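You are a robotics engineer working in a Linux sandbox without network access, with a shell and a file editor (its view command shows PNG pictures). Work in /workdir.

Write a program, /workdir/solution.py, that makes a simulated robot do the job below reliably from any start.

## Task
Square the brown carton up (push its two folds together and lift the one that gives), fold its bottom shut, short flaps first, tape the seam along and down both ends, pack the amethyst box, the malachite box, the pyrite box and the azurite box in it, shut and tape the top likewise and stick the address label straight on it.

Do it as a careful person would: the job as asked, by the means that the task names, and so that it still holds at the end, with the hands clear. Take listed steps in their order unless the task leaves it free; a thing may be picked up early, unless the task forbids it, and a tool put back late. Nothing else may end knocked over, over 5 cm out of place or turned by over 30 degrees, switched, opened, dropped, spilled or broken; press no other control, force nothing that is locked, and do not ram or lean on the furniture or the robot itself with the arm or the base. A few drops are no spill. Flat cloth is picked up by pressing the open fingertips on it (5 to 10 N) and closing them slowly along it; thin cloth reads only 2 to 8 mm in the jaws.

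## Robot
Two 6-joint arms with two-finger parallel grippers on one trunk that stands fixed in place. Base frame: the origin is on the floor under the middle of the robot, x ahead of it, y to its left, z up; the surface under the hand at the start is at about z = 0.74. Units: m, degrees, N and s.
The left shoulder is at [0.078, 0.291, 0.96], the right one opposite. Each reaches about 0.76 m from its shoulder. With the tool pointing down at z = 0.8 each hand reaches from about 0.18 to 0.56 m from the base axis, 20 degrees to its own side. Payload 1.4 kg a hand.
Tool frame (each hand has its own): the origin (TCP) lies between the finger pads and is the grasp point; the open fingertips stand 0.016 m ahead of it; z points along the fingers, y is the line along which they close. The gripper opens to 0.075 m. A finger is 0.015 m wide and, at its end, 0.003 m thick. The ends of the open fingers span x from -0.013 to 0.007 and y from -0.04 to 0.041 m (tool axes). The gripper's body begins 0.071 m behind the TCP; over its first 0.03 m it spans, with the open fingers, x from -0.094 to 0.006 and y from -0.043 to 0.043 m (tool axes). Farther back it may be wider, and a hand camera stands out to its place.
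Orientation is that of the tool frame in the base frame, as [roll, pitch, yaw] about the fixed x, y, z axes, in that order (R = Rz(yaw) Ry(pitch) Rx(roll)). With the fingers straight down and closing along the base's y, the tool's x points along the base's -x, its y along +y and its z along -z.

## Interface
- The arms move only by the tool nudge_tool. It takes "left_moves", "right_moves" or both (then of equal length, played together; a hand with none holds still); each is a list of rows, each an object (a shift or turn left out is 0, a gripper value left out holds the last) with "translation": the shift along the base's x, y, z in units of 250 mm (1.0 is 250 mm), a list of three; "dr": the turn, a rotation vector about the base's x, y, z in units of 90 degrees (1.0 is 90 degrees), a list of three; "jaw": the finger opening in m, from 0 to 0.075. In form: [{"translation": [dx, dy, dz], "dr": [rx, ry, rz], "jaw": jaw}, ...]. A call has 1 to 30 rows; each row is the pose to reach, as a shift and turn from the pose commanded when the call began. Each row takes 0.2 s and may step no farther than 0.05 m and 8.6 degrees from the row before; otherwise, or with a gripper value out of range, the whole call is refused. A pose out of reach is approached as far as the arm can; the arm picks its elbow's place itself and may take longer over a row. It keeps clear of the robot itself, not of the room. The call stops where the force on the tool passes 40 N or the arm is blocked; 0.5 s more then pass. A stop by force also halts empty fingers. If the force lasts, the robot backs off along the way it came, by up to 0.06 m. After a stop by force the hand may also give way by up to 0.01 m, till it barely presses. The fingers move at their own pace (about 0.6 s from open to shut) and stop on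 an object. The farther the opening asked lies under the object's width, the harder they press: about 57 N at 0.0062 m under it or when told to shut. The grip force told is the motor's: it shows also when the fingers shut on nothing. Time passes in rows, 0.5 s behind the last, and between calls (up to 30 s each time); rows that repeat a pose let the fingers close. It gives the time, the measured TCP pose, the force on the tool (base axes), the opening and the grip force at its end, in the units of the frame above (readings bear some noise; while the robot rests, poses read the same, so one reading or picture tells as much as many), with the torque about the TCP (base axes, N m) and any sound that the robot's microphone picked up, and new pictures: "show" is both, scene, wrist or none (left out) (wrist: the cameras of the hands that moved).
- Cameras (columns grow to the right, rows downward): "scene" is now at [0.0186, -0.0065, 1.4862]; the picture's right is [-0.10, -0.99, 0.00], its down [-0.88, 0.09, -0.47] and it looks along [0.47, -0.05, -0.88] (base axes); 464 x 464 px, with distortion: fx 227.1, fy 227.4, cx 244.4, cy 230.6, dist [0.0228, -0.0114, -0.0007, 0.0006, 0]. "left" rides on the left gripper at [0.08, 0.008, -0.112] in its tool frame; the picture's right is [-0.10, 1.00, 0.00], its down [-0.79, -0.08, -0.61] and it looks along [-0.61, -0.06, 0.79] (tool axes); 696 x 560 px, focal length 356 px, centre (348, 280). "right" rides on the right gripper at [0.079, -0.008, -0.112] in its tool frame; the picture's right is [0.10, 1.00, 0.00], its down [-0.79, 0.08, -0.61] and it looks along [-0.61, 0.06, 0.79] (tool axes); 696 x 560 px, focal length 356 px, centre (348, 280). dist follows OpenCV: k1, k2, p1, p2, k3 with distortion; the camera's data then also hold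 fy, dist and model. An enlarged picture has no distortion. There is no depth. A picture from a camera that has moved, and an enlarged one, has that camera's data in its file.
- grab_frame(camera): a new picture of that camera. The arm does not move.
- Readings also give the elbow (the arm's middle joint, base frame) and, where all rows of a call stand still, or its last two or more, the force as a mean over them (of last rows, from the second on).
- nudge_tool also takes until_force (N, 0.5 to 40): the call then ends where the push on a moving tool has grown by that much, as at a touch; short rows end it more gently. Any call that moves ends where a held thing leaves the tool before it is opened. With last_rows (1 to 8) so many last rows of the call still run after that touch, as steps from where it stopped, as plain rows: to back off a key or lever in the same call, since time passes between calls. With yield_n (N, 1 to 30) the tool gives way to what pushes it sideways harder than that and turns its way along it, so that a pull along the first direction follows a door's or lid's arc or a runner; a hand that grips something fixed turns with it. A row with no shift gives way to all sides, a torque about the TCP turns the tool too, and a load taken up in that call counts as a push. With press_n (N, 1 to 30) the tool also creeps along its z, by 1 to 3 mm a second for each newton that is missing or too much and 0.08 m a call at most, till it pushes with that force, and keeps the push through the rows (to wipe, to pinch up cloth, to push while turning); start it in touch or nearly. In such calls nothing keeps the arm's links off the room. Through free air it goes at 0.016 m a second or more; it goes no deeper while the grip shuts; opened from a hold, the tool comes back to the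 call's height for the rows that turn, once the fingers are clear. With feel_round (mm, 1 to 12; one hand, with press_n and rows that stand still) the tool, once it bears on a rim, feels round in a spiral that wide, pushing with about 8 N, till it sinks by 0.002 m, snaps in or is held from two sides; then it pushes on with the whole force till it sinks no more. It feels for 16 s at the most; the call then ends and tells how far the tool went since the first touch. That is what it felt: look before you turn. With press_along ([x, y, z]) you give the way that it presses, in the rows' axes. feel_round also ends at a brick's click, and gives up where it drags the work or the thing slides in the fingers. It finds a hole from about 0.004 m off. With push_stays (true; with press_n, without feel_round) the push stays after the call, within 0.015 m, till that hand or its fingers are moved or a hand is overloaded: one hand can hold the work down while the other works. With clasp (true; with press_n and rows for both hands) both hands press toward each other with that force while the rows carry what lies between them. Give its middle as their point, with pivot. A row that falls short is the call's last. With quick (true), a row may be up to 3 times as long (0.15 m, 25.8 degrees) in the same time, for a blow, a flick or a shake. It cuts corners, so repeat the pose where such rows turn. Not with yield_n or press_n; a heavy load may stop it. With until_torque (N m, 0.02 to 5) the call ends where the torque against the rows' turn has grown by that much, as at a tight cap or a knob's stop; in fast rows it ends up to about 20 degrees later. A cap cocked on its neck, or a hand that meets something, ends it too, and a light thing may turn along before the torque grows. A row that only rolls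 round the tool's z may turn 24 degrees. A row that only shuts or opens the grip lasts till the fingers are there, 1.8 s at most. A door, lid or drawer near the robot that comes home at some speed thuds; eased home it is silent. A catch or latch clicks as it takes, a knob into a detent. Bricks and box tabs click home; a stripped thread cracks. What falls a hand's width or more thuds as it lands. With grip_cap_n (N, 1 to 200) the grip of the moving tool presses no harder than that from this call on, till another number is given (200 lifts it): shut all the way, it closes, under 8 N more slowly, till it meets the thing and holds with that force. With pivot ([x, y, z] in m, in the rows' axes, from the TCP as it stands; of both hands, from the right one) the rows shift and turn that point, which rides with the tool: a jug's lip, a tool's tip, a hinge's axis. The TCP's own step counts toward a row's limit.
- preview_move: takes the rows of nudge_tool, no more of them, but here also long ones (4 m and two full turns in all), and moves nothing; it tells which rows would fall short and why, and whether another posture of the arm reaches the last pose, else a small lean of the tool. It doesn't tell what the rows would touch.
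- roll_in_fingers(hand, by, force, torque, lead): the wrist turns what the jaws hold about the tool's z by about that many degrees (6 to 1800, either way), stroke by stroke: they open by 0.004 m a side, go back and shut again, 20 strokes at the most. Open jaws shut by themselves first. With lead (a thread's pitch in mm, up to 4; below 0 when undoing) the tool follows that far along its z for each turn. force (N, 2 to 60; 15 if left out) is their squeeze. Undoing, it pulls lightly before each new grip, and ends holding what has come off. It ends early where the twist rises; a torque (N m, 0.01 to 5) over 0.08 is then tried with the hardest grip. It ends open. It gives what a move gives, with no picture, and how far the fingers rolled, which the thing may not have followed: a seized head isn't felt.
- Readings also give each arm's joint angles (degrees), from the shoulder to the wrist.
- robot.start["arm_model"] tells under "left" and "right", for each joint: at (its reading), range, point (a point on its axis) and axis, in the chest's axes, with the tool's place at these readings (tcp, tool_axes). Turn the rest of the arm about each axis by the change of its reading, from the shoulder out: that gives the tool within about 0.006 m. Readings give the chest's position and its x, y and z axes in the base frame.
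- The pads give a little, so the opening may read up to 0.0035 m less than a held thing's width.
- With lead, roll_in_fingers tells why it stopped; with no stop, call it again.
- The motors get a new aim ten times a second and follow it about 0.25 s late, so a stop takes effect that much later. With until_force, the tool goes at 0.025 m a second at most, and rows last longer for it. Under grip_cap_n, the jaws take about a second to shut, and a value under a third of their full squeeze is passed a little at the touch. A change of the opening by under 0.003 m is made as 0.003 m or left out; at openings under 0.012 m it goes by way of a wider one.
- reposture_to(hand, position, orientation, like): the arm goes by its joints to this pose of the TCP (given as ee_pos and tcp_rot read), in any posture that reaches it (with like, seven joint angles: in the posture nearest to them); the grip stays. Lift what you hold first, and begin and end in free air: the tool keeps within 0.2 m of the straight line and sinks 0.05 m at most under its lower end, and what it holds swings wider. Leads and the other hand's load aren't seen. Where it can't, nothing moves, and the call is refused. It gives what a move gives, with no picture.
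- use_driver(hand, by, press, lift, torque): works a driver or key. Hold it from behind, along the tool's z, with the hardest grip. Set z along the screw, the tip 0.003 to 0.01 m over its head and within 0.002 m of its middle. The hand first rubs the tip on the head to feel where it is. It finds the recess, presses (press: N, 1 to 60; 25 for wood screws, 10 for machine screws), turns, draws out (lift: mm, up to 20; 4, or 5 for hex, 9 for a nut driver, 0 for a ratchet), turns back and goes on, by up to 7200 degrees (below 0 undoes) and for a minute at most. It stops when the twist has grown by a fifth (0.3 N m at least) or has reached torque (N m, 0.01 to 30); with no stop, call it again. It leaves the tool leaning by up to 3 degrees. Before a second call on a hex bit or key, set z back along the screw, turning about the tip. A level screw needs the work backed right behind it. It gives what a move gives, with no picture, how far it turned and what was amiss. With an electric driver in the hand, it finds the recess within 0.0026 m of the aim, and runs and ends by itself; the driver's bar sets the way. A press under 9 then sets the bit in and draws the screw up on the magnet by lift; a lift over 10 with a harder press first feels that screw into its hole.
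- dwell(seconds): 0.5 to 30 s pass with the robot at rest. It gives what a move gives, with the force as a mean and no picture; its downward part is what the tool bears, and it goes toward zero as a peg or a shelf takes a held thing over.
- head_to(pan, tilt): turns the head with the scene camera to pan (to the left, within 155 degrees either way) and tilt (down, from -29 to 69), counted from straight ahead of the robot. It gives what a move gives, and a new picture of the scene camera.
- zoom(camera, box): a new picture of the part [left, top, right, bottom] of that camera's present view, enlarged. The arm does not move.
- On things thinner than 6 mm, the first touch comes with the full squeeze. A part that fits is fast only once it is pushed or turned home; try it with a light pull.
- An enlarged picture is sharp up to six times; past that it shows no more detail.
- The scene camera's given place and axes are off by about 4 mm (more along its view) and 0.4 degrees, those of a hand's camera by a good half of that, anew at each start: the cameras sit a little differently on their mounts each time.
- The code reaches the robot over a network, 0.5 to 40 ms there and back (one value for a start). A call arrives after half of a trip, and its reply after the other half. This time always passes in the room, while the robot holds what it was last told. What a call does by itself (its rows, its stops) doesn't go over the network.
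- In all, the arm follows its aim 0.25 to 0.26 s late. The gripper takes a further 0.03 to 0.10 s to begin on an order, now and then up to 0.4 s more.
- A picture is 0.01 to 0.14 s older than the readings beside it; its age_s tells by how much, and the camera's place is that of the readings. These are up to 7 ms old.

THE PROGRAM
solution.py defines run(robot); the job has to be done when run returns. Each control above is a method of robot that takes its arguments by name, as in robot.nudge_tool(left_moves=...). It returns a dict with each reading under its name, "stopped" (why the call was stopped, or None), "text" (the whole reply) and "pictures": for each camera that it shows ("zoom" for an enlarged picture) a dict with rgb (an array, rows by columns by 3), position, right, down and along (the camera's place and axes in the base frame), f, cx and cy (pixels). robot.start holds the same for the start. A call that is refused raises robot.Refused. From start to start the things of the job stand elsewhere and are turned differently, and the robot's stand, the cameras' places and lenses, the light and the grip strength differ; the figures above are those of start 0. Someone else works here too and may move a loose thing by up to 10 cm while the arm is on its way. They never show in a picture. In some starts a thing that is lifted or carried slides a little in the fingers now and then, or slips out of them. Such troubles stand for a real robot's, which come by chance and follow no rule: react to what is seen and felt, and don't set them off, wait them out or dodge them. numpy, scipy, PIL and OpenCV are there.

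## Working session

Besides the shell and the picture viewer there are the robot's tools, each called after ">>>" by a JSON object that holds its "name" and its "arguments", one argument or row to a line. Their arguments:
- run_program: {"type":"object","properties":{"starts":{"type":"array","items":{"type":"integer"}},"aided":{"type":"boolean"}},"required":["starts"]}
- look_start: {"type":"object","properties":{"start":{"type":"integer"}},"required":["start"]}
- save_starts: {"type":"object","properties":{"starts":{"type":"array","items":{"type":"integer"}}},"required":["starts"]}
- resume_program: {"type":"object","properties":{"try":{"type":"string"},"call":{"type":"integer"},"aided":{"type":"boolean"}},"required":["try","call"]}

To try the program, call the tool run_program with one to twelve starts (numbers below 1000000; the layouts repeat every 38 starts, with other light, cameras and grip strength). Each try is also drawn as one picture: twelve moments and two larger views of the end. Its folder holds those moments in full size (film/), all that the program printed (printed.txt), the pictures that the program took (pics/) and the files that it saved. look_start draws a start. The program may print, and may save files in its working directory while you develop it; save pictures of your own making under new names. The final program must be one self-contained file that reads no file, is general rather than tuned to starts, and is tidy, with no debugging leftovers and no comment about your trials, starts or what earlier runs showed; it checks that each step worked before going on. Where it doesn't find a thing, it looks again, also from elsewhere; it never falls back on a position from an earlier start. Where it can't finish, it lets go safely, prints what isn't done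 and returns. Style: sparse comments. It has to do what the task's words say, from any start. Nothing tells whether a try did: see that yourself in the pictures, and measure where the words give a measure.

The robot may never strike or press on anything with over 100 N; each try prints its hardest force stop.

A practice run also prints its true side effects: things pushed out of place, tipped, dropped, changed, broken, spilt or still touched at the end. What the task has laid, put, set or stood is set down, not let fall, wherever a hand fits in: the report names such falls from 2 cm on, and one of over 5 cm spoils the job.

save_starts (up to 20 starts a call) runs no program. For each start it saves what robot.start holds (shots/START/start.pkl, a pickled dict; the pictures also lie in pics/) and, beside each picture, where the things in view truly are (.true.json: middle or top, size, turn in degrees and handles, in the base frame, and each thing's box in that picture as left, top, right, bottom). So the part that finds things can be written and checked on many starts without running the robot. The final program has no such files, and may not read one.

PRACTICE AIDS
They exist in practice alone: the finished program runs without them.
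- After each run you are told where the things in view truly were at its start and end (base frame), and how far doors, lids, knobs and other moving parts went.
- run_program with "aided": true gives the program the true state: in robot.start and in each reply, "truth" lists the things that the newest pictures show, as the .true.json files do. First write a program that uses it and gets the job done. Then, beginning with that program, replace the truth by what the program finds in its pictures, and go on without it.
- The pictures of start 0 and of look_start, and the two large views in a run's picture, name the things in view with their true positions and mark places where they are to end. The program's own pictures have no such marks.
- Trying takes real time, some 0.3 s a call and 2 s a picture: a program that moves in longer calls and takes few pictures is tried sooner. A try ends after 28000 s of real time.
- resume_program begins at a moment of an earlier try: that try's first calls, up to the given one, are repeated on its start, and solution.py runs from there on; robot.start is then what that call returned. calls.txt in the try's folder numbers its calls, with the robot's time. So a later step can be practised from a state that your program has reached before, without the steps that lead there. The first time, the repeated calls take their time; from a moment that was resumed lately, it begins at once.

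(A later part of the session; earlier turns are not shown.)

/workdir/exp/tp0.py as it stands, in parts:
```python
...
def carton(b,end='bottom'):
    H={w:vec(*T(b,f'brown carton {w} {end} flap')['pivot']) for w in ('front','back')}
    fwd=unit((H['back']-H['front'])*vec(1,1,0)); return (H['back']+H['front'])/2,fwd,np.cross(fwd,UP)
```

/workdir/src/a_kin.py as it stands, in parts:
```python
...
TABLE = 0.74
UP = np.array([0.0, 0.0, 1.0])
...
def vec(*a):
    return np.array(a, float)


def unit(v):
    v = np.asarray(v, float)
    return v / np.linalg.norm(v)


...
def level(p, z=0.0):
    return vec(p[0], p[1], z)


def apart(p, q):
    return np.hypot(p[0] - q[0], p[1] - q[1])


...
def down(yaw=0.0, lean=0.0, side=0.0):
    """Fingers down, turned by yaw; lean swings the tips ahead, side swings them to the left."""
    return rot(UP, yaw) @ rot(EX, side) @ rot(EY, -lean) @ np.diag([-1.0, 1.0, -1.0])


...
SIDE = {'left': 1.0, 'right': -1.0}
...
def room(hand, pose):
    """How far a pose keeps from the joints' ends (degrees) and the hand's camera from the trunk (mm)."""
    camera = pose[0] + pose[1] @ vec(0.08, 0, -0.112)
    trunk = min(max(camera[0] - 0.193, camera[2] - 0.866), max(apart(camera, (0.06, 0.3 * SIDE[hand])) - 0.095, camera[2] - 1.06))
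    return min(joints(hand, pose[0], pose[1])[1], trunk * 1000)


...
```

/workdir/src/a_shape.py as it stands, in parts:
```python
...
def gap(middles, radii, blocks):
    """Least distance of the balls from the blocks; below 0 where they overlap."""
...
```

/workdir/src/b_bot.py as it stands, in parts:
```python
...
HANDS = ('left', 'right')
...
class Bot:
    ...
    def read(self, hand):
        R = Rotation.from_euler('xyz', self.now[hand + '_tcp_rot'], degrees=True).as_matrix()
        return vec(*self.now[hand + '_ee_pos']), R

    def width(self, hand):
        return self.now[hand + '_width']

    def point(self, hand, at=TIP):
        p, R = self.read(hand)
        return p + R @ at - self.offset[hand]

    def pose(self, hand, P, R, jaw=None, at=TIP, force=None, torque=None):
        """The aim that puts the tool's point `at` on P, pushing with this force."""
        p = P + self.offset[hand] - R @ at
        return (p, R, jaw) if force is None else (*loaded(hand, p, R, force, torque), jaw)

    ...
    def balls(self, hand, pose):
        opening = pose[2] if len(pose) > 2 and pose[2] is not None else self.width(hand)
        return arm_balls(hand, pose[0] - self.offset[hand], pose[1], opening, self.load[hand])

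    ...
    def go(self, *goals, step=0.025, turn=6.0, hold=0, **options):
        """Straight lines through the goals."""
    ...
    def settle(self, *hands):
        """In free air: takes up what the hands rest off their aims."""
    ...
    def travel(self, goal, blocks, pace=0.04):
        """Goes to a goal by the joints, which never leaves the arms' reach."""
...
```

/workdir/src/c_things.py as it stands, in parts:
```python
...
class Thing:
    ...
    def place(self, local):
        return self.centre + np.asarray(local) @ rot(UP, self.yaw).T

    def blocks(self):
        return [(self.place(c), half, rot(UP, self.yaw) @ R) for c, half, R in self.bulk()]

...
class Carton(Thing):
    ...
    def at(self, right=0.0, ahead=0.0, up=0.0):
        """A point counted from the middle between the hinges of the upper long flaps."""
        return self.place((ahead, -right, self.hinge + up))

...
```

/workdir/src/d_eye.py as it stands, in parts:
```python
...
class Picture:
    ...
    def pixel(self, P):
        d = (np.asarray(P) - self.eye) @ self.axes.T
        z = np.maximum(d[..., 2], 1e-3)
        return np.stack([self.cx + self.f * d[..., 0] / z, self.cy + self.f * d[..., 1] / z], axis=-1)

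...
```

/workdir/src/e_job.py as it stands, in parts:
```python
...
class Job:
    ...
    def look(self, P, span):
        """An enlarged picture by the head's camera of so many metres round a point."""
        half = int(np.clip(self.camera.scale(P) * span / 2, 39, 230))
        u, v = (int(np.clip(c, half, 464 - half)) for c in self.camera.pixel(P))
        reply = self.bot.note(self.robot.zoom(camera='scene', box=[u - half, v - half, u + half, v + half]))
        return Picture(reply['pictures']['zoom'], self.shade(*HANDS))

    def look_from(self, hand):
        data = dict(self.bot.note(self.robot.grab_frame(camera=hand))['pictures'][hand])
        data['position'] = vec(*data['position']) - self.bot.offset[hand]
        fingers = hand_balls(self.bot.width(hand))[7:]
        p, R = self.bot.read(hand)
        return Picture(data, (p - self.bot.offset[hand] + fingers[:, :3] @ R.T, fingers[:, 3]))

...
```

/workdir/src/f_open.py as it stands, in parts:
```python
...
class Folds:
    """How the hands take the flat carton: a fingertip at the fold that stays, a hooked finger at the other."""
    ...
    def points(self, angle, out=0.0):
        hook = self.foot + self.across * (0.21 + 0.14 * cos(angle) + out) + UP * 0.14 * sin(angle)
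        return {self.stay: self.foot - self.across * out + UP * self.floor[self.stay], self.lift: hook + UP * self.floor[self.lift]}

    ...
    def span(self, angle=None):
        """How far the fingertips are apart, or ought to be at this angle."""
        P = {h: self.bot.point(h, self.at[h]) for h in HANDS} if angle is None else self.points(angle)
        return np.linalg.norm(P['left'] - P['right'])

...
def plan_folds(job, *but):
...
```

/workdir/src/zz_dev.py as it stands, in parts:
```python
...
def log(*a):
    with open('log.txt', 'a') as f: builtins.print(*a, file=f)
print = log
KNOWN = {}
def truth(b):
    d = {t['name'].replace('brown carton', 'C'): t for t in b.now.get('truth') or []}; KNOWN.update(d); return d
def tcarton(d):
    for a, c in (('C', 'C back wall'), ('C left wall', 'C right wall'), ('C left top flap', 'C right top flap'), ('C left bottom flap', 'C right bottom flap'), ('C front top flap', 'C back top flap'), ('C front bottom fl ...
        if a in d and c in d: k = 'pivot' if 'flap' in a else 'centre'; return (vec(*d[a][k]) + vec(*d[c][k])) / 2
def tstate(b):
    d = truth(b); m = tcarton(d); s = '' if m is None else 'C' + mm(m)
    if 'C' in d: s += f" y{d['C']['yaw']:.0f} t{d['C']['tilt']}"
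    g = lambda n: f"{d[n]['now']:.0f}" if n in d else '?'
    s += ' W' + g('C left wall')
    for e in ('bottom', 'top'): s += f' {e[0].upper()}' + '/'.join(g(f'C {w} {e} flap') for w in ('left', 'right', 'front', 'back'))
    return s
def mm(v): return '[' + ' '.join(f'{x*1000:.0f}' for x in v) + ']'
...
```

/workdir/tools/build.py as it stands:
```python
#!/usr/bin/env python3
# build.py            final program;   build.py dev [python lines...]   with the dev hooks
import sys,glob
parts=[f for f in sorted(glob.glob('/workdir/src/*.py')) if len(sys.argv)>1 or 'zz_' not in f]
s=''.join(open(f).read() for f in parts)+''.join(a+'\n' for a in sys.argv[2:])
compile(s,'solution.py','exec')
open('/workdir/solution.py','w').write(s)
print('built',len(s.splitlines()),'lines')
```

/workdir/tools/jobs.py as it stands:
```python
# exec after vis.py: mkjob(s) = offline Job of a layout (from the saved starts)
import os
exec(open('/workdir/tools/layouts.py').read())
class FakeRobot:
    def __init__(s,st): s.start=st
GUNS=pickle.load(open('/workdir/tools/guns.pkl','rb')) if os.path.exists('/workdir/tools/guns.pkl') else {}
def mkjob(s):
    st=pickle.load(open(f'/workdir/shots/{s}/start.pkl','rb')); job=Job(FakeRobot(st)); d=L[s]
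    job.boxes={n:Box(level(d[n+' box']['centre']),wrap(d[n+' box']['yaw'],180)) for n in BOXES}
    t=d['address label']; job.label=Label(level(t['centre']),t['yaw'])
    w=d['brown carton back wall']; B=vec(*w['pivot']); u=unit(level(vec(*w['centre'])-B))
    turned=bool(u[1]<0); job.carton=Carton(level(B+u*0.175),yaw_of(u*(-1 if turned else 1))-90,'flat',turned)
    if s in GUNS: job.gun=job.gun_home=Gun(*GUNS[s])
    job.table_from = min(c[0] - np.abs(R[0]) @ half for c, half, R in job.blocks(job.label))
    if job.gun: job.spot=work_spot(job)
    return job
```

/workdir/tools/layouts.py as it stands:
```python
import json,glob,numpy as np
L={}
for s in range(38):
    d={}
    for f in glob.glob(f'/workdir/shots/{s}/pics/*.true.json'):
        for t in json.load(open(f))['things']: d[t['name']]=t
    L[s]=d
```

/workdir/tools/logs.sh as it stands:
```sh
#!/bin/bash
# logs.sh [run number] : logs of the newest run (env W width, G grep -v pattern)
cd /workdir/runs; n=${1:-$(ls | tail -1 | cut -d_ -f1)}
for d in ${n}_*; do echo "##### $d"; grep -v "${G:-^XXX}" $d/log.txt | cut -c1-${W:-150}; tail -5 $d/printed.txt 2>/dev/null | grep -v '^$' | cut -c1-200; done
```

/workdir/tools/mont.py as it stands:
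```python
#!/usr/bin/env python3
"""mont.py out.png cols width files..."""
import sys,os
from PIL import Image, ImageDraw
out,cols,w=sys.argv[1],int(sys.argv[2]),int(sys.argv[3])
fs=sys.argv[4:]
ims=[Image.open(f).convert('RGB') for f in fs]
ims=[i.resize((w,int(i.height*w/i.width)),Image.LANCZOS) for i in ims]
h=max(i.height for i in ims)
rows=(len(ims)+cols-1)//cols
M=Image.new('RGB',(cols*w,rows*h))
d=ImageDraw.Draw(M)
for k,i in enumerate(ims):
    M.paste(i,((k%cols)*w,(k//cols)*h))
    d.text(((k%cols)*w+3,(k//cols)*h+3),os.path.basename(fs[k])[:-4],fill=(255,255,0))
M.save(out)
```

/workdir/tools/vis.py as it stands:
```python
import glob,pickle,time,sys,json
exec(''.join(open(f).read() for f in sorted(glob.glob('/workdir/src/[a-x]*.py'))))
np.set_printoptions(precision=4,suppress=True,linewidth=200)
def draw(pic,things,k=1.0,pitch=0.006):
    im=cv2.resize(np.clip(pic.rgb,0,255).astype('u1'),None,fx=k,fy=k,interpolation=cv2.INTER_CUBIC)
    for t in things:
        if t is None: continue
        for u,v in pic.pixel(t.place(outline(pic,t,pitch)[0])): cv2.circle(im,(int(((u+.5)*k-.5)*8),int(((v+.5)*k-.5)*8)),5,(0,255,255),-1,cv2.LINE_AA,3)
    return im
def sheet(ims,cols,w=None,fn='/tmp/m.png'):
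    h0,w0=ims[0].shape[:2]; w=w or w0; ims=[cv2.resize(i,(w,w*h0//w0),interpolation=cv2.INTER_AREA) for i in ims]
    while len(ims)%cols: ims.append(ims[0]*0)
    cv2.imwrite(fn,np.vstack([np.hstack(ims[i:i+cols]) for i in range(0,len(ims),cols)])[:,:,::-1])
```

```bash
cd /workdir && cat > /tmp/a.py <<'E'
exec(open('/workdir/tools/vis.py').read()); exec(open('/workdir/tools/jobs.py').read())
def poses(job,along,lean,slant,sig,jaw,out=0.012):
    f=Folds(job.bot,job.carton,along,lean); Q=f.points(0,out); b=job.bot
    return {f.stay:b.pose(f.stay,Q[f.stay]+UP*0.003,down(f.yaw,lean,-slant*f.side),0,f.at[f.stay]),
            f.lift:b.pose(f.lift,Q[f.lift]+UP*0.002,down(f.yaw,lean,sig*f.side),jaw,vec(-0.003,(jaw/2+0.003)*f.side,0.016))}
for s in range(38):
    job=mkjob(s); row=f'{s:2d} flat{np.round(job.carton.centre[:2]*100).astype(int)} y{job.carton.yaw:.0f} '
    things={**job.boxes,'label':job.label}
    for slant,sig in ((16,16),(28,30)):
        best=None
        for along in np.arange(-0.04,0.041,0.01):
            for lean in (0,):
                g=poses(job,along,lean,slant,sig,0.014)
                c={n:min(gap(*job.bot.balls(h,p),t.blocks()) for h,p in g.items()) for n,t in things.items()}
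                m=min(min(c.values()),0.015)-abs(along)*0.01
                if best is None or m>best[0]: best=m,along,c,min(room(h,p) for h,p in g.items())
        row+=f'| a{best[1]*100:.0f} r{best[3]:.0f} '+' '.join(f'{n[:3]}{v*1000:.0f}' for n,v in best[2].items() if v<0.012)
    print(row)
E
python3 /tmp/a.py
```

```text
 0 flat[ 36 -19] y8 | a0 r41 | a0 r29 
 1 flat[ 46 -14] y7 | a-2 r33 | a-2 r24 
 2 flat[51 -7] y3 | a-2 r31 | a-2 r27 
 3 flat[ 42 -17] y-11 | a-1 r36 pyr3 lab5| a0 r40 pyr-1 lab-1
 4 flat[ 43 -11] y0 | a-4 r51 | a-4 r46 
 5 flat[ 40 -23] y-25 | a-3 r-17 | a-3 r-10 pyr11 lab-2
 6 flat[ 32 -19] y9 | a0 r14 | a-4 r-11 
 7 flat[ 46 -13] y14 | a-2 r27 | a-4 r21 ame11
 8 flat[ 46 -23] y-38 | a0 r-160 | a0 r-169 
 9 flat[ 40 -30] y-3 | a-4 r37 | a-4 r23 
10 flat[ 44 -21] y7 | a0 r26 | a0 r10 
11 flat[ 38 -26] y-1 | a-4 r43 | a-4 r30 pyr6
12 flat[ 37 -17] y20 | a4 r23 ame12| a4 r5 ame9
13 flat[ 34 -25] y-22 | a-2 r4 lab9| a2 r-4 lab-5
14 flat[ 49 -24] y-5 | a0 r-40 | a-2 r-0 
15 flat[ 43 -22] y-10 | a-4 r39 pyr5 lab-3| a-3 r42 pyr-5 lab-18
16 flat[ 42 -19] y21 | a0 r16 | a0 r-15 
17 flat[32 -6] y23 | a0 r-1 | a0 r-11 
18 flat[ 43 -20] y0 | a-4 r42 | a-4 r32 
19 flat[ 39 -29] y12 | a0 r23 | a0 r0 
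20 flat[ 44 -16] y1 | a3 r34 lab-27| a0 r32 lab-37
21 flat[ 47 -20] y-8 | a-4 r24 pyr8 lab8| a-4 r38 pyr3 lab-8
22 flat[ 46 -17] y16 | a-3 r20 | a-4 r4 
23 flat[35 -6] y40 | a-1 r-1 | a-4 r-11 
24 flat[ 42 -20] y6 | a-4 r40 | a-4 r28 
25 flat[ 38 -16] y0 | a-4 r53 | a-4 r45 
26 flat[ 43 -12] y-28 | a4 r-78 lab-5| a1 r-54 lab-18
27 flat[ 43 -16] y0 | a-4 r47 | a-4 r40 
28 flat[ 46 -13] y6 | a0 r31 | a0 r22 
29 flat[ 34 -23] y-8 | a-1 r20 | a-1 r16 ame4 lab4
30 flat[ 31 -18] y22 | a0 r-1 | a0 r-11 
31 flat[43 -8] y30 | a0 r-11 | a0 r-40 
32 flat[ 48 -21] y-1 | a-4 r35 | a-4 r25 
33 flat[ 48 -16] y-1 | a-4 r40 | a-4 r33 mal8
34 flat[ 47 -29] y14 | a0 r-43 | a0 r-81 
35 flat[42 -8] y19 | a-1 r29 | a-4 r23 pyr12
36 flat[ 40 -14] y10 | a0 r38 | a0 r28 
37 flat[ 52 -19] y9 | a0 r-26 | a0 r-51 
```

```bash
cd /workdir && sed -i "s/job.label=Label(level(t\['centre'\]),t\['yaw'\])/job.label=Label(level(t['centre']),t['yaw']+90)/" tools/jobs.py && python3 /tmp/a.py | grep -E "lab|ame|pyr|mal|azu|^ [17] " ; ls runs/071_start1/film; python3 tools/mont.py /tmp/m.png 2 640 $(ls runs/071_start1/film/* | sed -n 2,3p) $(ls runs/071_start7/film/* | sed -n 2,3p)
```

```text
 1 flat[ 46 -14] y7 | a-1 r31 | a-2 r24 
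 3 flat[ 42 -17] y-11 | a-1 r36 pyr3 lab8| a0 r40 pyr-1 lab-3
 7 flat[ 46 -13] y14 | a-2 r27 | a-4 r21 ame11
11 flat[ 38 -26] y-1 | a-1 r40 | a-4 r30 pyr6
12 flat[ 37 -17] y20 | a4 r23 ame12| a4 r5 ame9
15 flat[ 43 -22] y-10 | a-4 r39 pyr5 lab1| a-3 r42 pyr-5 lab-9
20 flat[ 44 -16] y1 | a4 r32 lab-22| a-4 r38 lab-29
21 flat[ 47 -20] y-8 | a-1 r-4 | a-3 r32 pyr10
26 flat[ 43 -12] y-28 | a1 r-48 lab10| a1 r-54 lab-4
29 flat[ 34 -23] y-8 | a-1 r20 | a-1 r16 ame4 lab7
33 flat[ 48 -16] y-1 | a-1 r34 | a-4 r33 mal8
35 flat[42 -8] y19 | a-1 r29 | a-4 r23 pyr12
00_0s.png
01_11s.png
02_17s.png
03_27s.png
04_33s.png
05_45s.png
06_51s.png
07_61s.png
08_67s.png
09_79s.png
10_84s.png
11_94s.png
```

View /tmp/m.png

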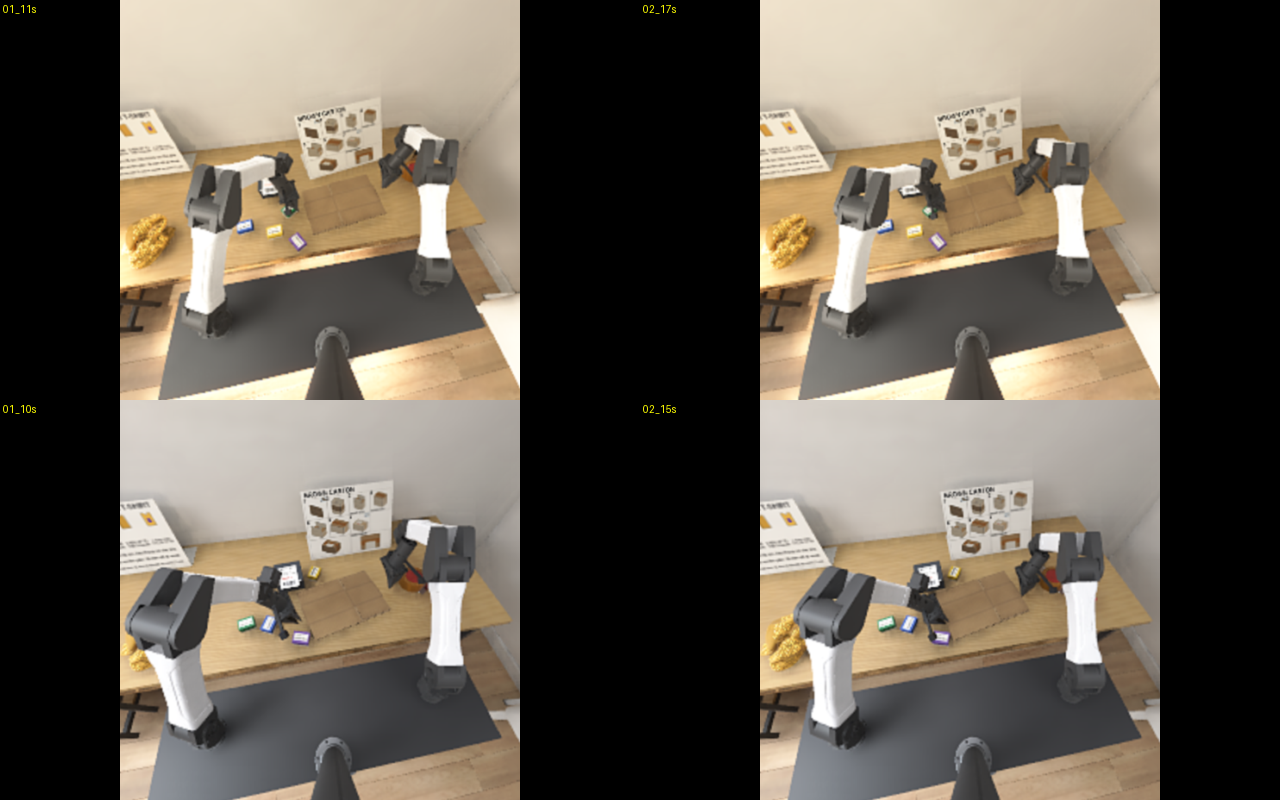

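>>> {"name": "run_program", "arguments": {
  "starts": [4,27],
  "aided": true
}}

```text
start 4: the program ran to its end; ended at 106 s after 81 calls; force stops 0; side effects: none; picture: runs/072_start4/film.png
truly, at the start (base frame, m): brown carton middle [0.43, -0.035, 0.742], turned -90.0 degrees; amethyst box middle [0.335, 0.172, 0.757], turned -85.0 degrees; brown carton inside top [0.387, -0.035, 0.813], turned -90.0 degrees; malachite box middle [0.328, 0.37, 0.757], turned -53.0 degrees; pyrite box middle [0.577, 0.111, 0.757], turned 16.0 degrees; azurite box middle [0.462, 0.319, 0.757], turned -9.0 degrees; address label middle [0.56, 0.22, 0.815], turned -90.0 degrees; brown carton left bottom flap middle [0.35, 0.0, 0.748], turned to 0.0 degrees (shut 90.0, open 0.0); brown carton front bottom flap middle [0.346, -0.035, 0.742], turned to 0.0 degrees (shut 90.0, open 0.0); brown carton left wall middle [0.429, 0.0, 0.748], turned to 2.0 degrees (shut 90.0, open 0.0); brown carton back bottom flap middle [0.346, -0.175, 0.751], turned to 0.0 degrees (shut 90.0, open 0.0); brown carton back wall middle [0.43, -0.175, 0.751], turned to 178.0 degrees (shut 90.0, open 0.0); brown carton left top flap middle [0.509, 0.0, 0.748], turned to 0.0 degrees (shut 90.0, open 0.0); brown carton front top flap middle [0.513, -0.035, 0.742], turned to 0.0 degrees (shut 90.0, open 0.0); label feeder middle [0.586, 0.22, 0.777], turned -90.0 degrees; brown carton back top flap middle [0.513, -0.175, 0.751], turned to 0.0 degrees (shut 90.0, open 0.0)
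truly, at the end (base frame, m): brown carton middle [0.429, -0.072, 0.742], turned -92.0 degrees; amethyst box middle [0.335, 0.172, 0.757], turned -85.0 degrees; brown carton inside top [0.387, -0.071, 0.813], turned -92.0 degrees; malachite box middle [0.328, 0.37, 0.757], turned -53.0 degrees; pyrite box middle [0.577, 0.111, 0.757], turned 16.0 degrees; azurite box middle [0.462, 0.319, 0.757], turned -9.0 degrees; address label middle [0.56, 0.22, 0.815], turned -90.0 degrees; brown carton right wall middle [0.424, -0.247, 0.744], turned to 2.0 degrees (shut 90.0, open 0.0); brown carton left wall middle [0.43, -0.037, 0.748], turned to 2.0 degrees (shut 90.0, open 0.0); brown carton right bottom flap middle [0.344, -0.245, 0.744], turned to -0.0 degrees (shut 90.0, open 0.0); brown carton left bottom flap middle [0.35, -0.035, 0.748], turned to 0.0 degrees (shut 90.0, open 0.0); brown carton back wall middle [0.425, -0.212, 0.751], turned to 178.0 degrees (shut 90.0, open 0.0); brown carton right top flap middle [0.504, -0.25, 0.744], turned to -0.0 degrees (shut 90.0, open 0.0); brown carton left top flap middle [0.51, -0.04, 0.748], turned to 0.0 degrees (shut 90.0, open 0.0); red tape gun middle [0.47, -0.458, 0.769], turned -2.0 degrees; brown carton back bottom flap middle [0.341, -0.21, 0.751], turned to 0.0 degrees (shut 90.0, open 0.0)
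truly, parts that move: brown carton left bottom flap turns from 90 (shut) to 0 (open) degrees: 0 at the start, 0 to 0 on the way, 0 at the end; brown carton front bottom flap turns from 90 (shut) to 0 (open) degrees: 0 at the start, 0 to 0 on the way, 0 at the end; brown carton left wall turns from 90 (shut) to 0 (open) degrees: 2 at the start, 2 to 2 on the way, 2 at the end; brown carton back bottom flap turns from 90 (shut) to 0 (open) degrees: 0 at the start, 0 to 0 on the way, 0 at the end; brown carton back wall turns from 90 (shut) to 0 (open) degrees: 178 at the start, 178 to 178 on the way, 178 at the end; brown carton left top flap turns from 90 (shut) to 0 (open) degrees: 0 at the start, 0 to 0 on the way, 0 at the end; brown carton front top flap turns from 90 (shut) to 0 (open) degrees: 0 at the start, 0 to 0.1 on the way, 0.1 at the end; brown carton back top flap turns from 90 (shut) to 0 (open) degrees: 0 at the start, 0 to 0 on the way, 0 at the end

start 27: the program ran to its end; ended at 55 s after 40 calls; force stops 0; side effects: swap gun is still touched; picture: runs/072_start27/film.png
truly, at the start (base frame, m): brown carton middle [0.43, -0.085, 0.742], turned -90.0 degrees; amethyst box middle [0.287, 0.134, 0.757], turned -54.0 degrees; brown carton inside top [0.387, -0.085, 0.813], turned -90.0 degrees; malachite box middle [0.615, 0.052, 0.757], turned -106.0 degrees; pyrite box middle [0.299, 0.28, 0.757], turned -34.0 degrees; azurite box middle [0.47, 0.208, 0.757], turned 158.0 degrees; address label middle [0.56, 0.17, 0.815], turned -90.0 degrees; brown carton right bottom flap middle [0.35, -0.26, 0.744], turned to -0.0 degrees (shut 90.0, open 0.0); red tape gun middle [0.464, -0.456, 0.769], turned 10.0 degrees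; brown carton back bottom flap middle [0.346, -0.225, 0.751], turned to 0.0 degrees (shut 90.0, open 0.0); brown carton right wall middle [0.43, -0.26, 0.744], turned to 2.0 degrees (shut 90.0, open 0.0); brown carton back wall middle [0.43, -0.225, 0.751], turned to 178.0 degrees (shut 90.0, open 0.0); brown carton right top flap middle [0.51, -0.26, 0.744], turned to -0.0 degrees (shut 90.0, open 0.0); label feeder middle [0.586, 0.17, 0.777], turned -90.0 degrees; brown carton back top flap middle [0.513, -0.225, 0.751], turned to 0.0 degrees (shut 90.0, open 0.0); brown carton left bottom flap middle [0.35, -0.05, 0.748], turned to 0.0 degrees (shut 90.0, open 0.0)
truly, at the end (base frame, m): brown carton middle [0.403, -0.257, 0.742], turned -76.0 degrees; amethyst box middle [0.287, 0.134, 0.757], turned -54.0 degrees; brown carton inside top [0.362, -0.267, 0.813], turned -76.0 degrees; malachite box middle [0.615, 0.052, 0.757], turned -106.0 degrees; pyrite box middle [0.299, 0.28, 0.757], turned -34.0 degrees; azurite box middle [0.47, 0.208, 0.757], turned 158.0 degrees; address label middle [0.56, 0.17, 0.815], turned -90.0 degrees; brown carton left top flap middle [0.472, -0.204, 0.748], turned to 0.0 degrees (shut 90.0, open 0.0); brown carton left wall middle [0.394, -0.223, 0.748], turned to 2.0 degrees (shut 90.0, open 0.0); brown carton right bottom flap middle [0.368, -0.446, 0.744], turned to 0.0 degrees (shut 90.0, open 0.0); red tape gun middle [0.492, -0.542, 0.769], turned -2.0 degrees; brown carton right wall middle [0.445, -0.427, 0.744], turned to 2.0 degrees (shut 90.0, open 0.0); brown carton front top flap middle [0.484, -0.237, 0.742], turned to 0.0 degrees (shut 90.0, open 0.0); brown carton back bottom flap middle [0.355, -0.413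, 0.751], turned to 0.0 degrees (shut 90.0, open 0.0); brown carton back wall middle [0.437, -0.393, 0.751], turned to 178.0 degrees (shut 90.0, open 0.0); brown carton left bottom flap middle [0.317, -0.242, 0.748], turned to 0.0 degrees (shut 90.0, open 0.0)
truly, parts that move: brown carton right bottom flap turns from 90 (shut) to 0 (open) degrees: -0 at the start, -0 to -0 on the way, 0 at the end; brown carton back bottom flap turns from 90 (shut) to 0 (open) degrees: 0 at the start, 0 to 0 on the way, 0 at the end; brown carton right wall turns from 90 (shut) to 0 (open) degrees: 2 at the start, 2 to 2 on the way, 2 at the end; brown carton back wall turns from 90 (shut) to 0 (open) degrees: 178 at the start, 178 to 178 on the way, 178 at the end; brown carton right top flap turns from 90 (shut) to 0 (open) degrees: -0 at the start, -0 to 0.3 on the way, 0.3 at the end; brown carton back top flap turns from 90 (shut) to 0 (open) degrees: 0 at the start, 0 to 0 on the way, 0 at the end; brown carton left bottom flap turns from 90 (shut) to 0 (open) degrees: 0 at the start, 0 to 0 on the way, 0 at the end; brown carton left wall turns from 90 (shut) to 0 (open) degrees: 2 at the start, 2 to 2 on the way, 2 at the end
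```

```bash
cd /workdir && tools/logs.sh
```

```text
##### 072_start27
== 0 survey t=0.0
  cam [-2 -3] flat [433 -152] 0 False spot [370 -70] edge 0.25 gun [469 -449] 11
== 1 test t=3.8
sl20 w10.9 b23,4| F8 c-2 a3 sp329 W2 >c15 W2 F12 c8 a17 sp247 W2 SLIP [430 -155]
sl20 w14.6 b31,4| F8 c-1 a5 sp287 W2 SLIP [426 -191]
sl20 w17.4 b40,4| F8 c-1 a3 sp291 W2 SLIP [426 -224]
sl28 w11.8 b35,5| F8 c-2 a3 sp296 W2 SLIP [420 -256]
sl28 w14.9 b26,6| F8 c4 a2 sp313 W2 >c17 W2 F12 c9 a11 sp257 W2 SLIP [416 -281]
   !! reach test<DO right -4 [-38.  80.  27.  92.  67. -42.]
  TROUBLE a move ended early: right hand out of reach, approached as far as the arm can
FAILED Trouble('a move ended early: right hand out of reach, approached as far as the arm can')
C[420 -325 746] y-76 t0 W2 B0/0/?/0 T0/?/0/?
##### 072_start4
== 0 survey t=0.0
  cam [3 -3] flat [425 -104] 0 False spot [370 -70] edge 0.29 gun [459 -404] 11
== 1 test t=5.7
sl20 w13.2 b19,2| F8 c-3 a2 sp331 W2 >c7 W2 F12 c-2 a2 sp328 W2 >c9 W2 [430 -105]
sl20 w14.3 b20,2| F8 c-1 a2 sp328 W2 >c9 W2 F12 c-1 a2 sp326 W2 >c10 W2 [429 -111]
sl20 w17.3 b19,2| F8 c-1 a2 sp326 W2 >c8 W2 F12 c-1 a2 sp323 W2 >c8 W2 [430 -116]
sl28 w11.3 b13,3| F8 c-2 a1 sp331 W2 >c10 W2 F12 c-2 a1 sp329 W2 >c7 W2 [430 -121]
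sl28 w14.3 b13,3| F8 c-2 a2 sp328 W2 >c9 W2 F12 c-2 a2 sp326 W2 >c10 W2 [431 -125]
sl28 w17.3 b15,3| F8 c-3 a4 sp325 W2 >c10 W2 F12 c-3 a4 sp322 W2 >c8 W2 [432 -131]
sl36 w11.3 b10,5| F8 c-2 a1 sp343 W2 >c8 W2 F12 c-2 a2 sp340 W2 >c7 W2 [432 -139]
sl36 w14.6 b8,4| F8 c1 a1 sp343 W2 >c7 W2 F12 c1 a2 sp341 W2 >c7 W2 [430 -135]
sl36 w17.5 b9,4| F8 c2 a1 sp327 W2 >c11 W2 F12 c2 a2 sp323 W2 >c11 W2 [428 -135]
end 105.8 C[427 -142 746] y-92 t0 W2 B0/?/0/0 T0/?/0/0
```

```bash
cd /workdir && cat > exp/gr3.py <<'E'
def press(bot,c,force=0.0,up=0.0,drag=np.zeros(3)):
    return {h:bot.pose(h,c.place((-0.03,0.08*s,TABLE+0.013+up)),down(0,8,-25*s),0,vec(0,0,0.016),drag-UP*force) for h,s in SIDE.items()}
def drag_flat(job,to):
    bot=job.bot; c=job.carton
    job.travel(press(bot,c,up=0.03)); bot.settle(*HANDS)
    bot.go(press(bot,c),press(bot,c,4),step=0.008)
    d=unit(to.centre-c.centre)*2.5
    bot.go(press(bot,c,4,drag=d),press(bot,to,4,drag=d),step=0.01)
    log('drag',*[mm(bot.point(h)) for h in HANDS],tstate(bot)[:30])
    bot.go(press(bot,to,2),press(bot,to),press(bot,to,up=0.04),step=0.01)
    log('aim',mm(to.centre+KNOWN['cam']),tstate(bot)[:30])
def shot(job,h,name):
    bot=job.bot; pic=job.look_from(h); u,v=pic.pixel(bot.point(h,job.at[h])); u,v=int(u),int(v)
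    r=bot.robot.zoom(camera=h,box=[u-70,v-56,u+70,v+56])['pictures']['zoom']['rgb']
    cv2.imwrite(f'z_{name}_{h}.png',r[::-1,::-1,::-1])
def test(job):
    bot=job.bot
    drag_flat(job,replace(job.carton,centre=job.carton.centre+vec(-0.01,0.06,0)))
    f0=plan_folds(job); stay,lift=f0.stay,f0.lift
    P=dict(slant=16,sig=30,jaw=0.014)
    class F(Folds):
        def goal(self, angle, force=0.0, out=0.0, up=0.0, bear=0.0):
            Q=self.points(angle,out); push=unit(Q[stay]-Q[lift])*force
            return {stay:bot.pose(stay,Q[stay]+UP*up,down(self.yaw,self.lean,-P['slant']*self.side),0,self.at[stay],self.across*force-UP*bear),
                    lift:bot.pose(lift,Q[lift]+UP*up,down(self.yaw,self.lean,P['sig']*self.side),P['jaw'],self.at[lift],push-UP*bear*(angle==0))}
    def W():
        d=truth(bot); return d['C left wall']['now'] if 'C left wall' in d else -1
    def z(h): return (bot.point(h,folds.at[h])[2]-TABLE)
    def mk(c):
        f=F(bot,c,0,0); f.at[lift]=vec(-0.003,(P['jaw']/2+0.003)*f.side,0.016); f.floor={stay:0.003,lift:0.010}; job.at=f.at; return f
    job.look(level(job.carton.centre,0.76),0.5)
    for k,(slant,sig,jaw) in enumerate(CASES):
            P.update(slant=slant,sig=sig,jaw=jaw)
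            m=tcarton(truth(bot)); folds=mk(replace(job.carton,centre=level(m-KNOWN['cam']),yaw=truth(bot)['C']['yaw']+90))
            bot.go(folds.goal(0,out=0.012,up=0.03)); bot.settle(*HANDS)
            bot.go(folds.goal(0,out=0.012,up=0.015),hold=2); bot.go(folds.goal(0,out=0.012,up=-0.012),step=0.007)
            base={h:z(h) for h in HANDS}; folds.floor=dict(base)
            s=f'sl{slant} sg{sig} w{bot.width(lift)*1000:.1f} b{base[lift]*1000:.0f},{base[stay]*1000:.0f}|'
            bot.go(folds.goal(0,2,out=0.0,bear=2.5),folds.goal(0,5,bear=3),step=0.008)
            for f in (10,16):
                bot.go(folds.goal(0,f,bear=BEAR),step=0.012,turn=4)
                s+=f' F{f} c{(z(lift)-base[lift])*1000:.0f} a{(z(stay)-base[stay])*1000:.0f} sp{folds.span()*1000:.0f} W{W():.0f}'
                if f==10 and k<3: shot(job,stay,k); shot(job,lift,k); job.look(level(job.carton.centre,0.76),0.5)
                if folds.span()<0.305: s+=' SLIP'; break
                bot.go(folds.goal(5,f,bear=BEAR),step=0.012,turn=4); s+=f' >c{(z(lift)-base[lift])*1000:.0f} W{W():.0f}'
                if W()>4: break
            bot.go(folds.goal(0,5,bear=2),folds.goal(0,0),folds.goal(0,0,out=0.012),folds.goal(0,0,out=0.015,up=0.02),step=0.012,turn=4)
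            log(s,mm(m[:2]))
CASES=((16,30,0.012),(26,30,0.015),(36,30,0.018),(16,25,0.012),(26,25,0.012),(16,30,0.017)); BEAR=4
STEPS=(survey,test)
E
python3 tools/build.py dev "$(cat exp/gr3.py)"
```

```text
built 1363 lines
```

>>> {"name": "run_program", "arguments": {
  "starts": [4],
  "aided": true
}}

```text
start 4: the program ran to its end; ended at 87 s after 79 calls; force stops 0; side effects: none; picture: runs/073_start4/film.png
truly, at the start (base frame, m): brown carton middle [0.43, -0.035, 0.742], turned -90.0 degrees; amethyst box middle [0.335, 0.172, 0.757], turned -85.0 degrees; brown carton inside top [0.387, -0.035, 0.813], turned -90.0 degrees; malachite box middle [0.328, 0.37, 0.757], turned -53.0 degrees; pyrite box middle [0.577, 0.111, 0.757], turned 16.0 degrees; azurite box middle [0.462, 0.319, 0.757], turned -9.0 degrees; address label middle [0.56, 0.22, 0.815], turned -90.0 degrees; brown carton left bottom flap middle [0.35, 0.0, 0.748], turned to 0.0 degrees (shut 90.0, open 0.0); brown carton front bottom flap middle [0.346, -0.035, 0.742], turned to 0.0 degrees (shut 90.0, open 0.0); brown carton left wall middle [0.429, 0.0, 0.748], turned to 2.0 degrees (shut 90.0, open 0.0); brown carton back bottom flap middle [0.346, -0.175, 0.751], turned to 0.0 degrees (shut 90.0, open 0.0); brown carton back wall middle [0.43, -0.175, 0.751], turned to 178.0 degrees (shut 90.0, open 0.0); brown carton left top flap middle [0.509, 0.0, 0.748], turned to 0.0 degrees (shut 90.0, open 0.0); brown carton front top flap middle [0.513, -0.035, 0.742], turned to 0.0 degrees (shut 90.0, open 0.0); label feeder middle [0.586, 0.22, 0.777], turned -90.0 degrees; brown carton back top flap middle [0.513, -0.175, 0.751], turned to 0.0 degrees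 (shut 90.0, open 0.0)
truly, at the end (base frame, m): brown carton middle [0.41, 0.058, 0.742], turned -90.0 degrees; amethyst box middle [0.332, 0.201, 0.757], turned -90.0 degrees; brown carton inside top [0.368, 0.059, 0.813], turned -90.0 degrees; malachite box middle [0.328, 0.37, 0.757], turned -53.0 degrees; pyrite box middle [0.577, 0.111, 0.757], turned 16.0 degrees; azurite box middle [0.462, 0.319, 0.757], turned -9.0 degrees; address label middle [0.561, 0.236, 0.816], turned -81.0 degrees; brown carton right wall middle [0.409, -0.117, 0.744], turned to 2.0 degrees (shut 90.0, open 0.0); brown carton left wall middle [0.41, 0.093, 0.748], turned to 2.0 degrees (shut 90.0, open 0.0); brown carton right bottom flap middle [0.329, -0.116, 0.744], turned to -0.0 degrees (shut 90.0, open 0.0); brown carton right top flap middle [0.489, -0.117, 0.744], turned to -0.0 degrees (shut 90.0, open 0.0); brown carton back wall middle [0.409, -0.082, 0.751], turned to 178.0 degrees (shut 90.0, open 0.0); brown carton left bottom flap middle [0.33, 0.094, 0.748], turned to 0.0 degrees (shut 90.0, open 0.0); brown carton left top flap middle [0.49, 0.093, 0.748], turned to 0.0 degrees (shut 90.0, open 0.0); brown carton back bottom flap middle [0.326, -0.081, 0.751], turned to 0.0 degrees (shut 90.0, open 0.0); brown carton back top flap middle [0.493, -0.082, 0.751], turned to 0.0 degrees (shut 90.0, open 0.0)
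truly, parts that move: brown carton left bottom flap turns from 90 (shut) to 0 (open) degrees: 0 at the start, 0 to 0 on the way, 0 at the end; brown carton front bottom flap turns from 90 (shut) to 0 (open) degrees: 0 at the start, 0 to 0 on the way, 0 at the end; brown carton left wall turns from 90 (shut) to 0 (open) degrees: 2 at the start, 2 to 4.9 on the way, 2 at the end; brown carton back bottom flap turns from 90 (shut) to 0 (open) degrees: 0 at the start, 0 to 0 on the way, 0 at the end; brown carton back wall turns from 90 (shut) to 0 (open) degrees: 178 at the start, 175.1 to 178 on the way, 178 at the end; brown carton left top flap turns from 90 (shut) to 0 (open) degrees: 0 at the start, 0 to 0 on the way, 0 at the end; brown carton front top flap turns from 90 (shut) to 0 (open) degrees: 0 at the start, 0 to 0 on the way, 0 at the end; brown carton back top flap turns from 90 (shut) to 0 (open) degrees: 0 at the start, 0 to 0 on the way, 0 at the end
```

```bash
cd /workdir && tools/logs.sh; d=runs/$(ls runs | tail -1); python3 tools/mont.py /tmp/m.png 3 460 $d/z_*left.png $d/z_*right.png
```

```text
##### 073_start4
== 0 survey t=0.0
  cam [3 -3] flat [424 -102] 1 False spot [370 -70] edge 0.29 gun [459 -404] 11
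== 1 test t=5.7
drag [386 40 754] [386 -121 756] C[419 -56 746] y-91 t0 W2 B0/?
aim [417 -46 0] C[419 -55 746] y-91 t0 W2 B0/?
sl16 sg30 w11.9 b7,6| F10 c1 a-0 sp340 W2 >c10 W2 F16 c1 a0 sp335 W2 >c9 W5 [419 -55]
sl26 sg30 w14.9 b8,13| F10 c10 a4 sp289 W2 SLIP [419 -55]
sl36 sg30 w17.8 b9,31| F10 c11 a4 sp322 W2 >c29 W2 F16 c20 a10 sp295 W2 SLIP [419 -38]
sl16 sg25 w11.9 b6,6| F10 c9 a9 sp275 W2 SLIP [416 -26]
sl26 sg25 w11.9 b6,3| F10 c1 a1 sp338 W2 >c11 W2 F16 c2 a1 sp334 W2 >c10 W5 [414 -1]
sl16 sg30 w16.7 b9,2| F10 c1 a1 sp339 W2 >c9 W2 F16 c10 a4 sp319 W2 >c12 W2 [414 -2]
end 87.0 C[410 -12 746] y-90 t0 W2 B0/-0/?/0 T0/-0/?/0
```

View /tmp/m.png

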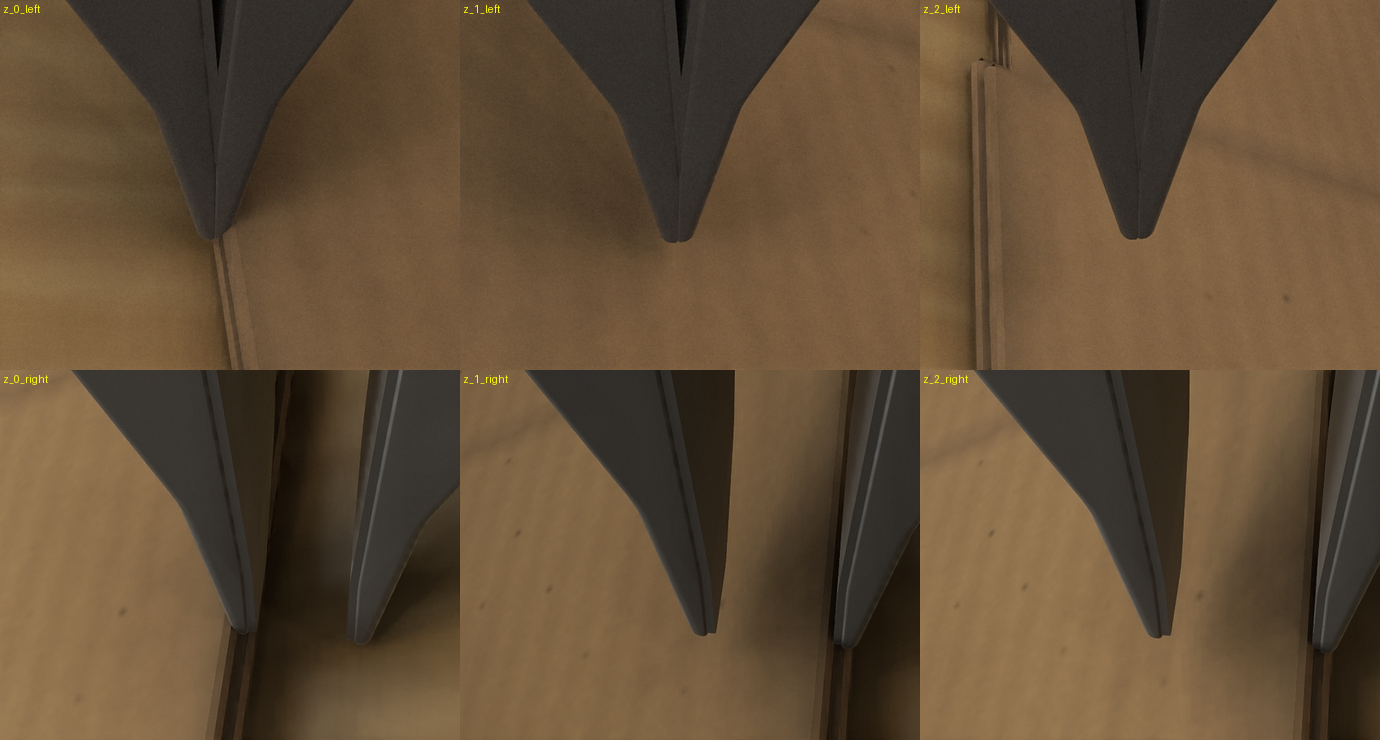

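```bash
cd /workdir && python3 - <<'E'
s=open('exp/gr3.py').read()
s=s[:s.index('def test(job)')].replace("    log('drag'","    #log('drag'").replace("    log('aim'","    #log('aim'")+'''
def test(job):
    bot=job.bot; home=job.carton.centre+vec(-0.01,0.035,0) if job.gun.centre[1]>-0.43 else job.carton.centre
    stay,lift='left','right'
    P={}
    class F(Folds):
        def goal(self, angle, force=0.0, out=0.0, up=0.0, bear=0.0):
            Q=self.points(angle,out); push=unit(Q[stay]-Q[lift])*force
            return {stay:bot.pose(stay,Q[stay]+UP*up,down(self.yaw,self.lean,-P['slant']*self.side),0,self.at[stay],self.across*force-UP*bear),
                    lift:bot.pose(lift,Q[lift]+UP*up,down(self.yaw,self.lean,P['sig']*self.side),P['jaw'],self.at[lift],push-UP*bear*(angle==0)*0.6)}
    def W():
        d=truth(bot); return d['C left wall']['now'] if 'C left wall' in d else -1
    def z(h): return (bot.point(h,folds.at[h])[2]-TABLE)
    def mk(c):
        f=F(bot,c,-0.015,0); f.at[lift]=vec(-0.003,(P['jaw']/2+0.003)*f.side,0.016); f.floor={stay:0.003,lift:0.008 if P['jaw'] else 0.002}; job.at=f.at; return f
    def now(): d=truth(bot); return replace(job.carton,centre=level(tcarton(d)-KNOWN['cam']),yaw=d['C']['yaw']+90 if 'C' in d else job.carton.yaw)
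    job.look(level(job.carton.centre,0.76),0.5)
    for k,(slant,sig,jaw) in enumerate(CASES):
            P.update(slant=slant,sig=sig,jaw=jaw); job.carton=now()
            if apart(job.carton.centre,home)>0.016:
                drag_flat(job,replace(job.carton,centre=home+unit(home-job.carton.centre)*0.008)); job.carton=now()
            folds=mk(job.carton)
            bot.go(folds.goal(0,out=0.022,up=0.03)); bot.settle(*HANDS)
            bot.go(folds.goal(0,out=0.022,up=0.012),hold=2); bot.go(folds.goal(0,out=0.022,up=-0.008),step=0.007)
            base={h:z(h) for h in HANDS}; folds.floor=dict(base)
            s=f'sl{slant} sg{sig} w{bot.width(lift)*1000:.0f} b{base[lift]*1000:.0f},{base[stay]*1000:.0f}|'
            bot.go(folds.goal(0,2,out=0.0,bear=2.5),folds.goal(0,5,bear=3),folds.goal(0,8,bear=BEAR),step=0.008)
            for f in (8,12,16,20,24):
                bot.go(folds.goal(5,f,bear=BEAR),step=0.012,turn=4)
                s+=f' {f}:{(z(lift)-base[lift])*1000:.0f},{(z(stay)-base[stay])*1000:.0f},W{W():.0f}'
                if folds.span()<0.3: s+=' SLIP'; break
                if W()>3.5: break
            bot.go(folds.goal(0,5,bear=2),folds.goal(0,0),folds.goal(0,0,out=0.012),folds.goal(0,0,out=0.015,up=0.03),step=0.012,turn=4)
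            log(s)
CASES=((30,8,0),(22,8,0),(38,8,0),(30,-8,0),(30,16,0),(30,27,0.012),(22,27,0.012),(38,27,0.012),(30,22,0.012)); BEAR=5
STEPS=(survey,test)
'''
open('exp/gr4.py','w').write(s)
E
python3 tools/build.py dev "$(cat exp/gr4.py)"
```

```text
built 1364 lines
```

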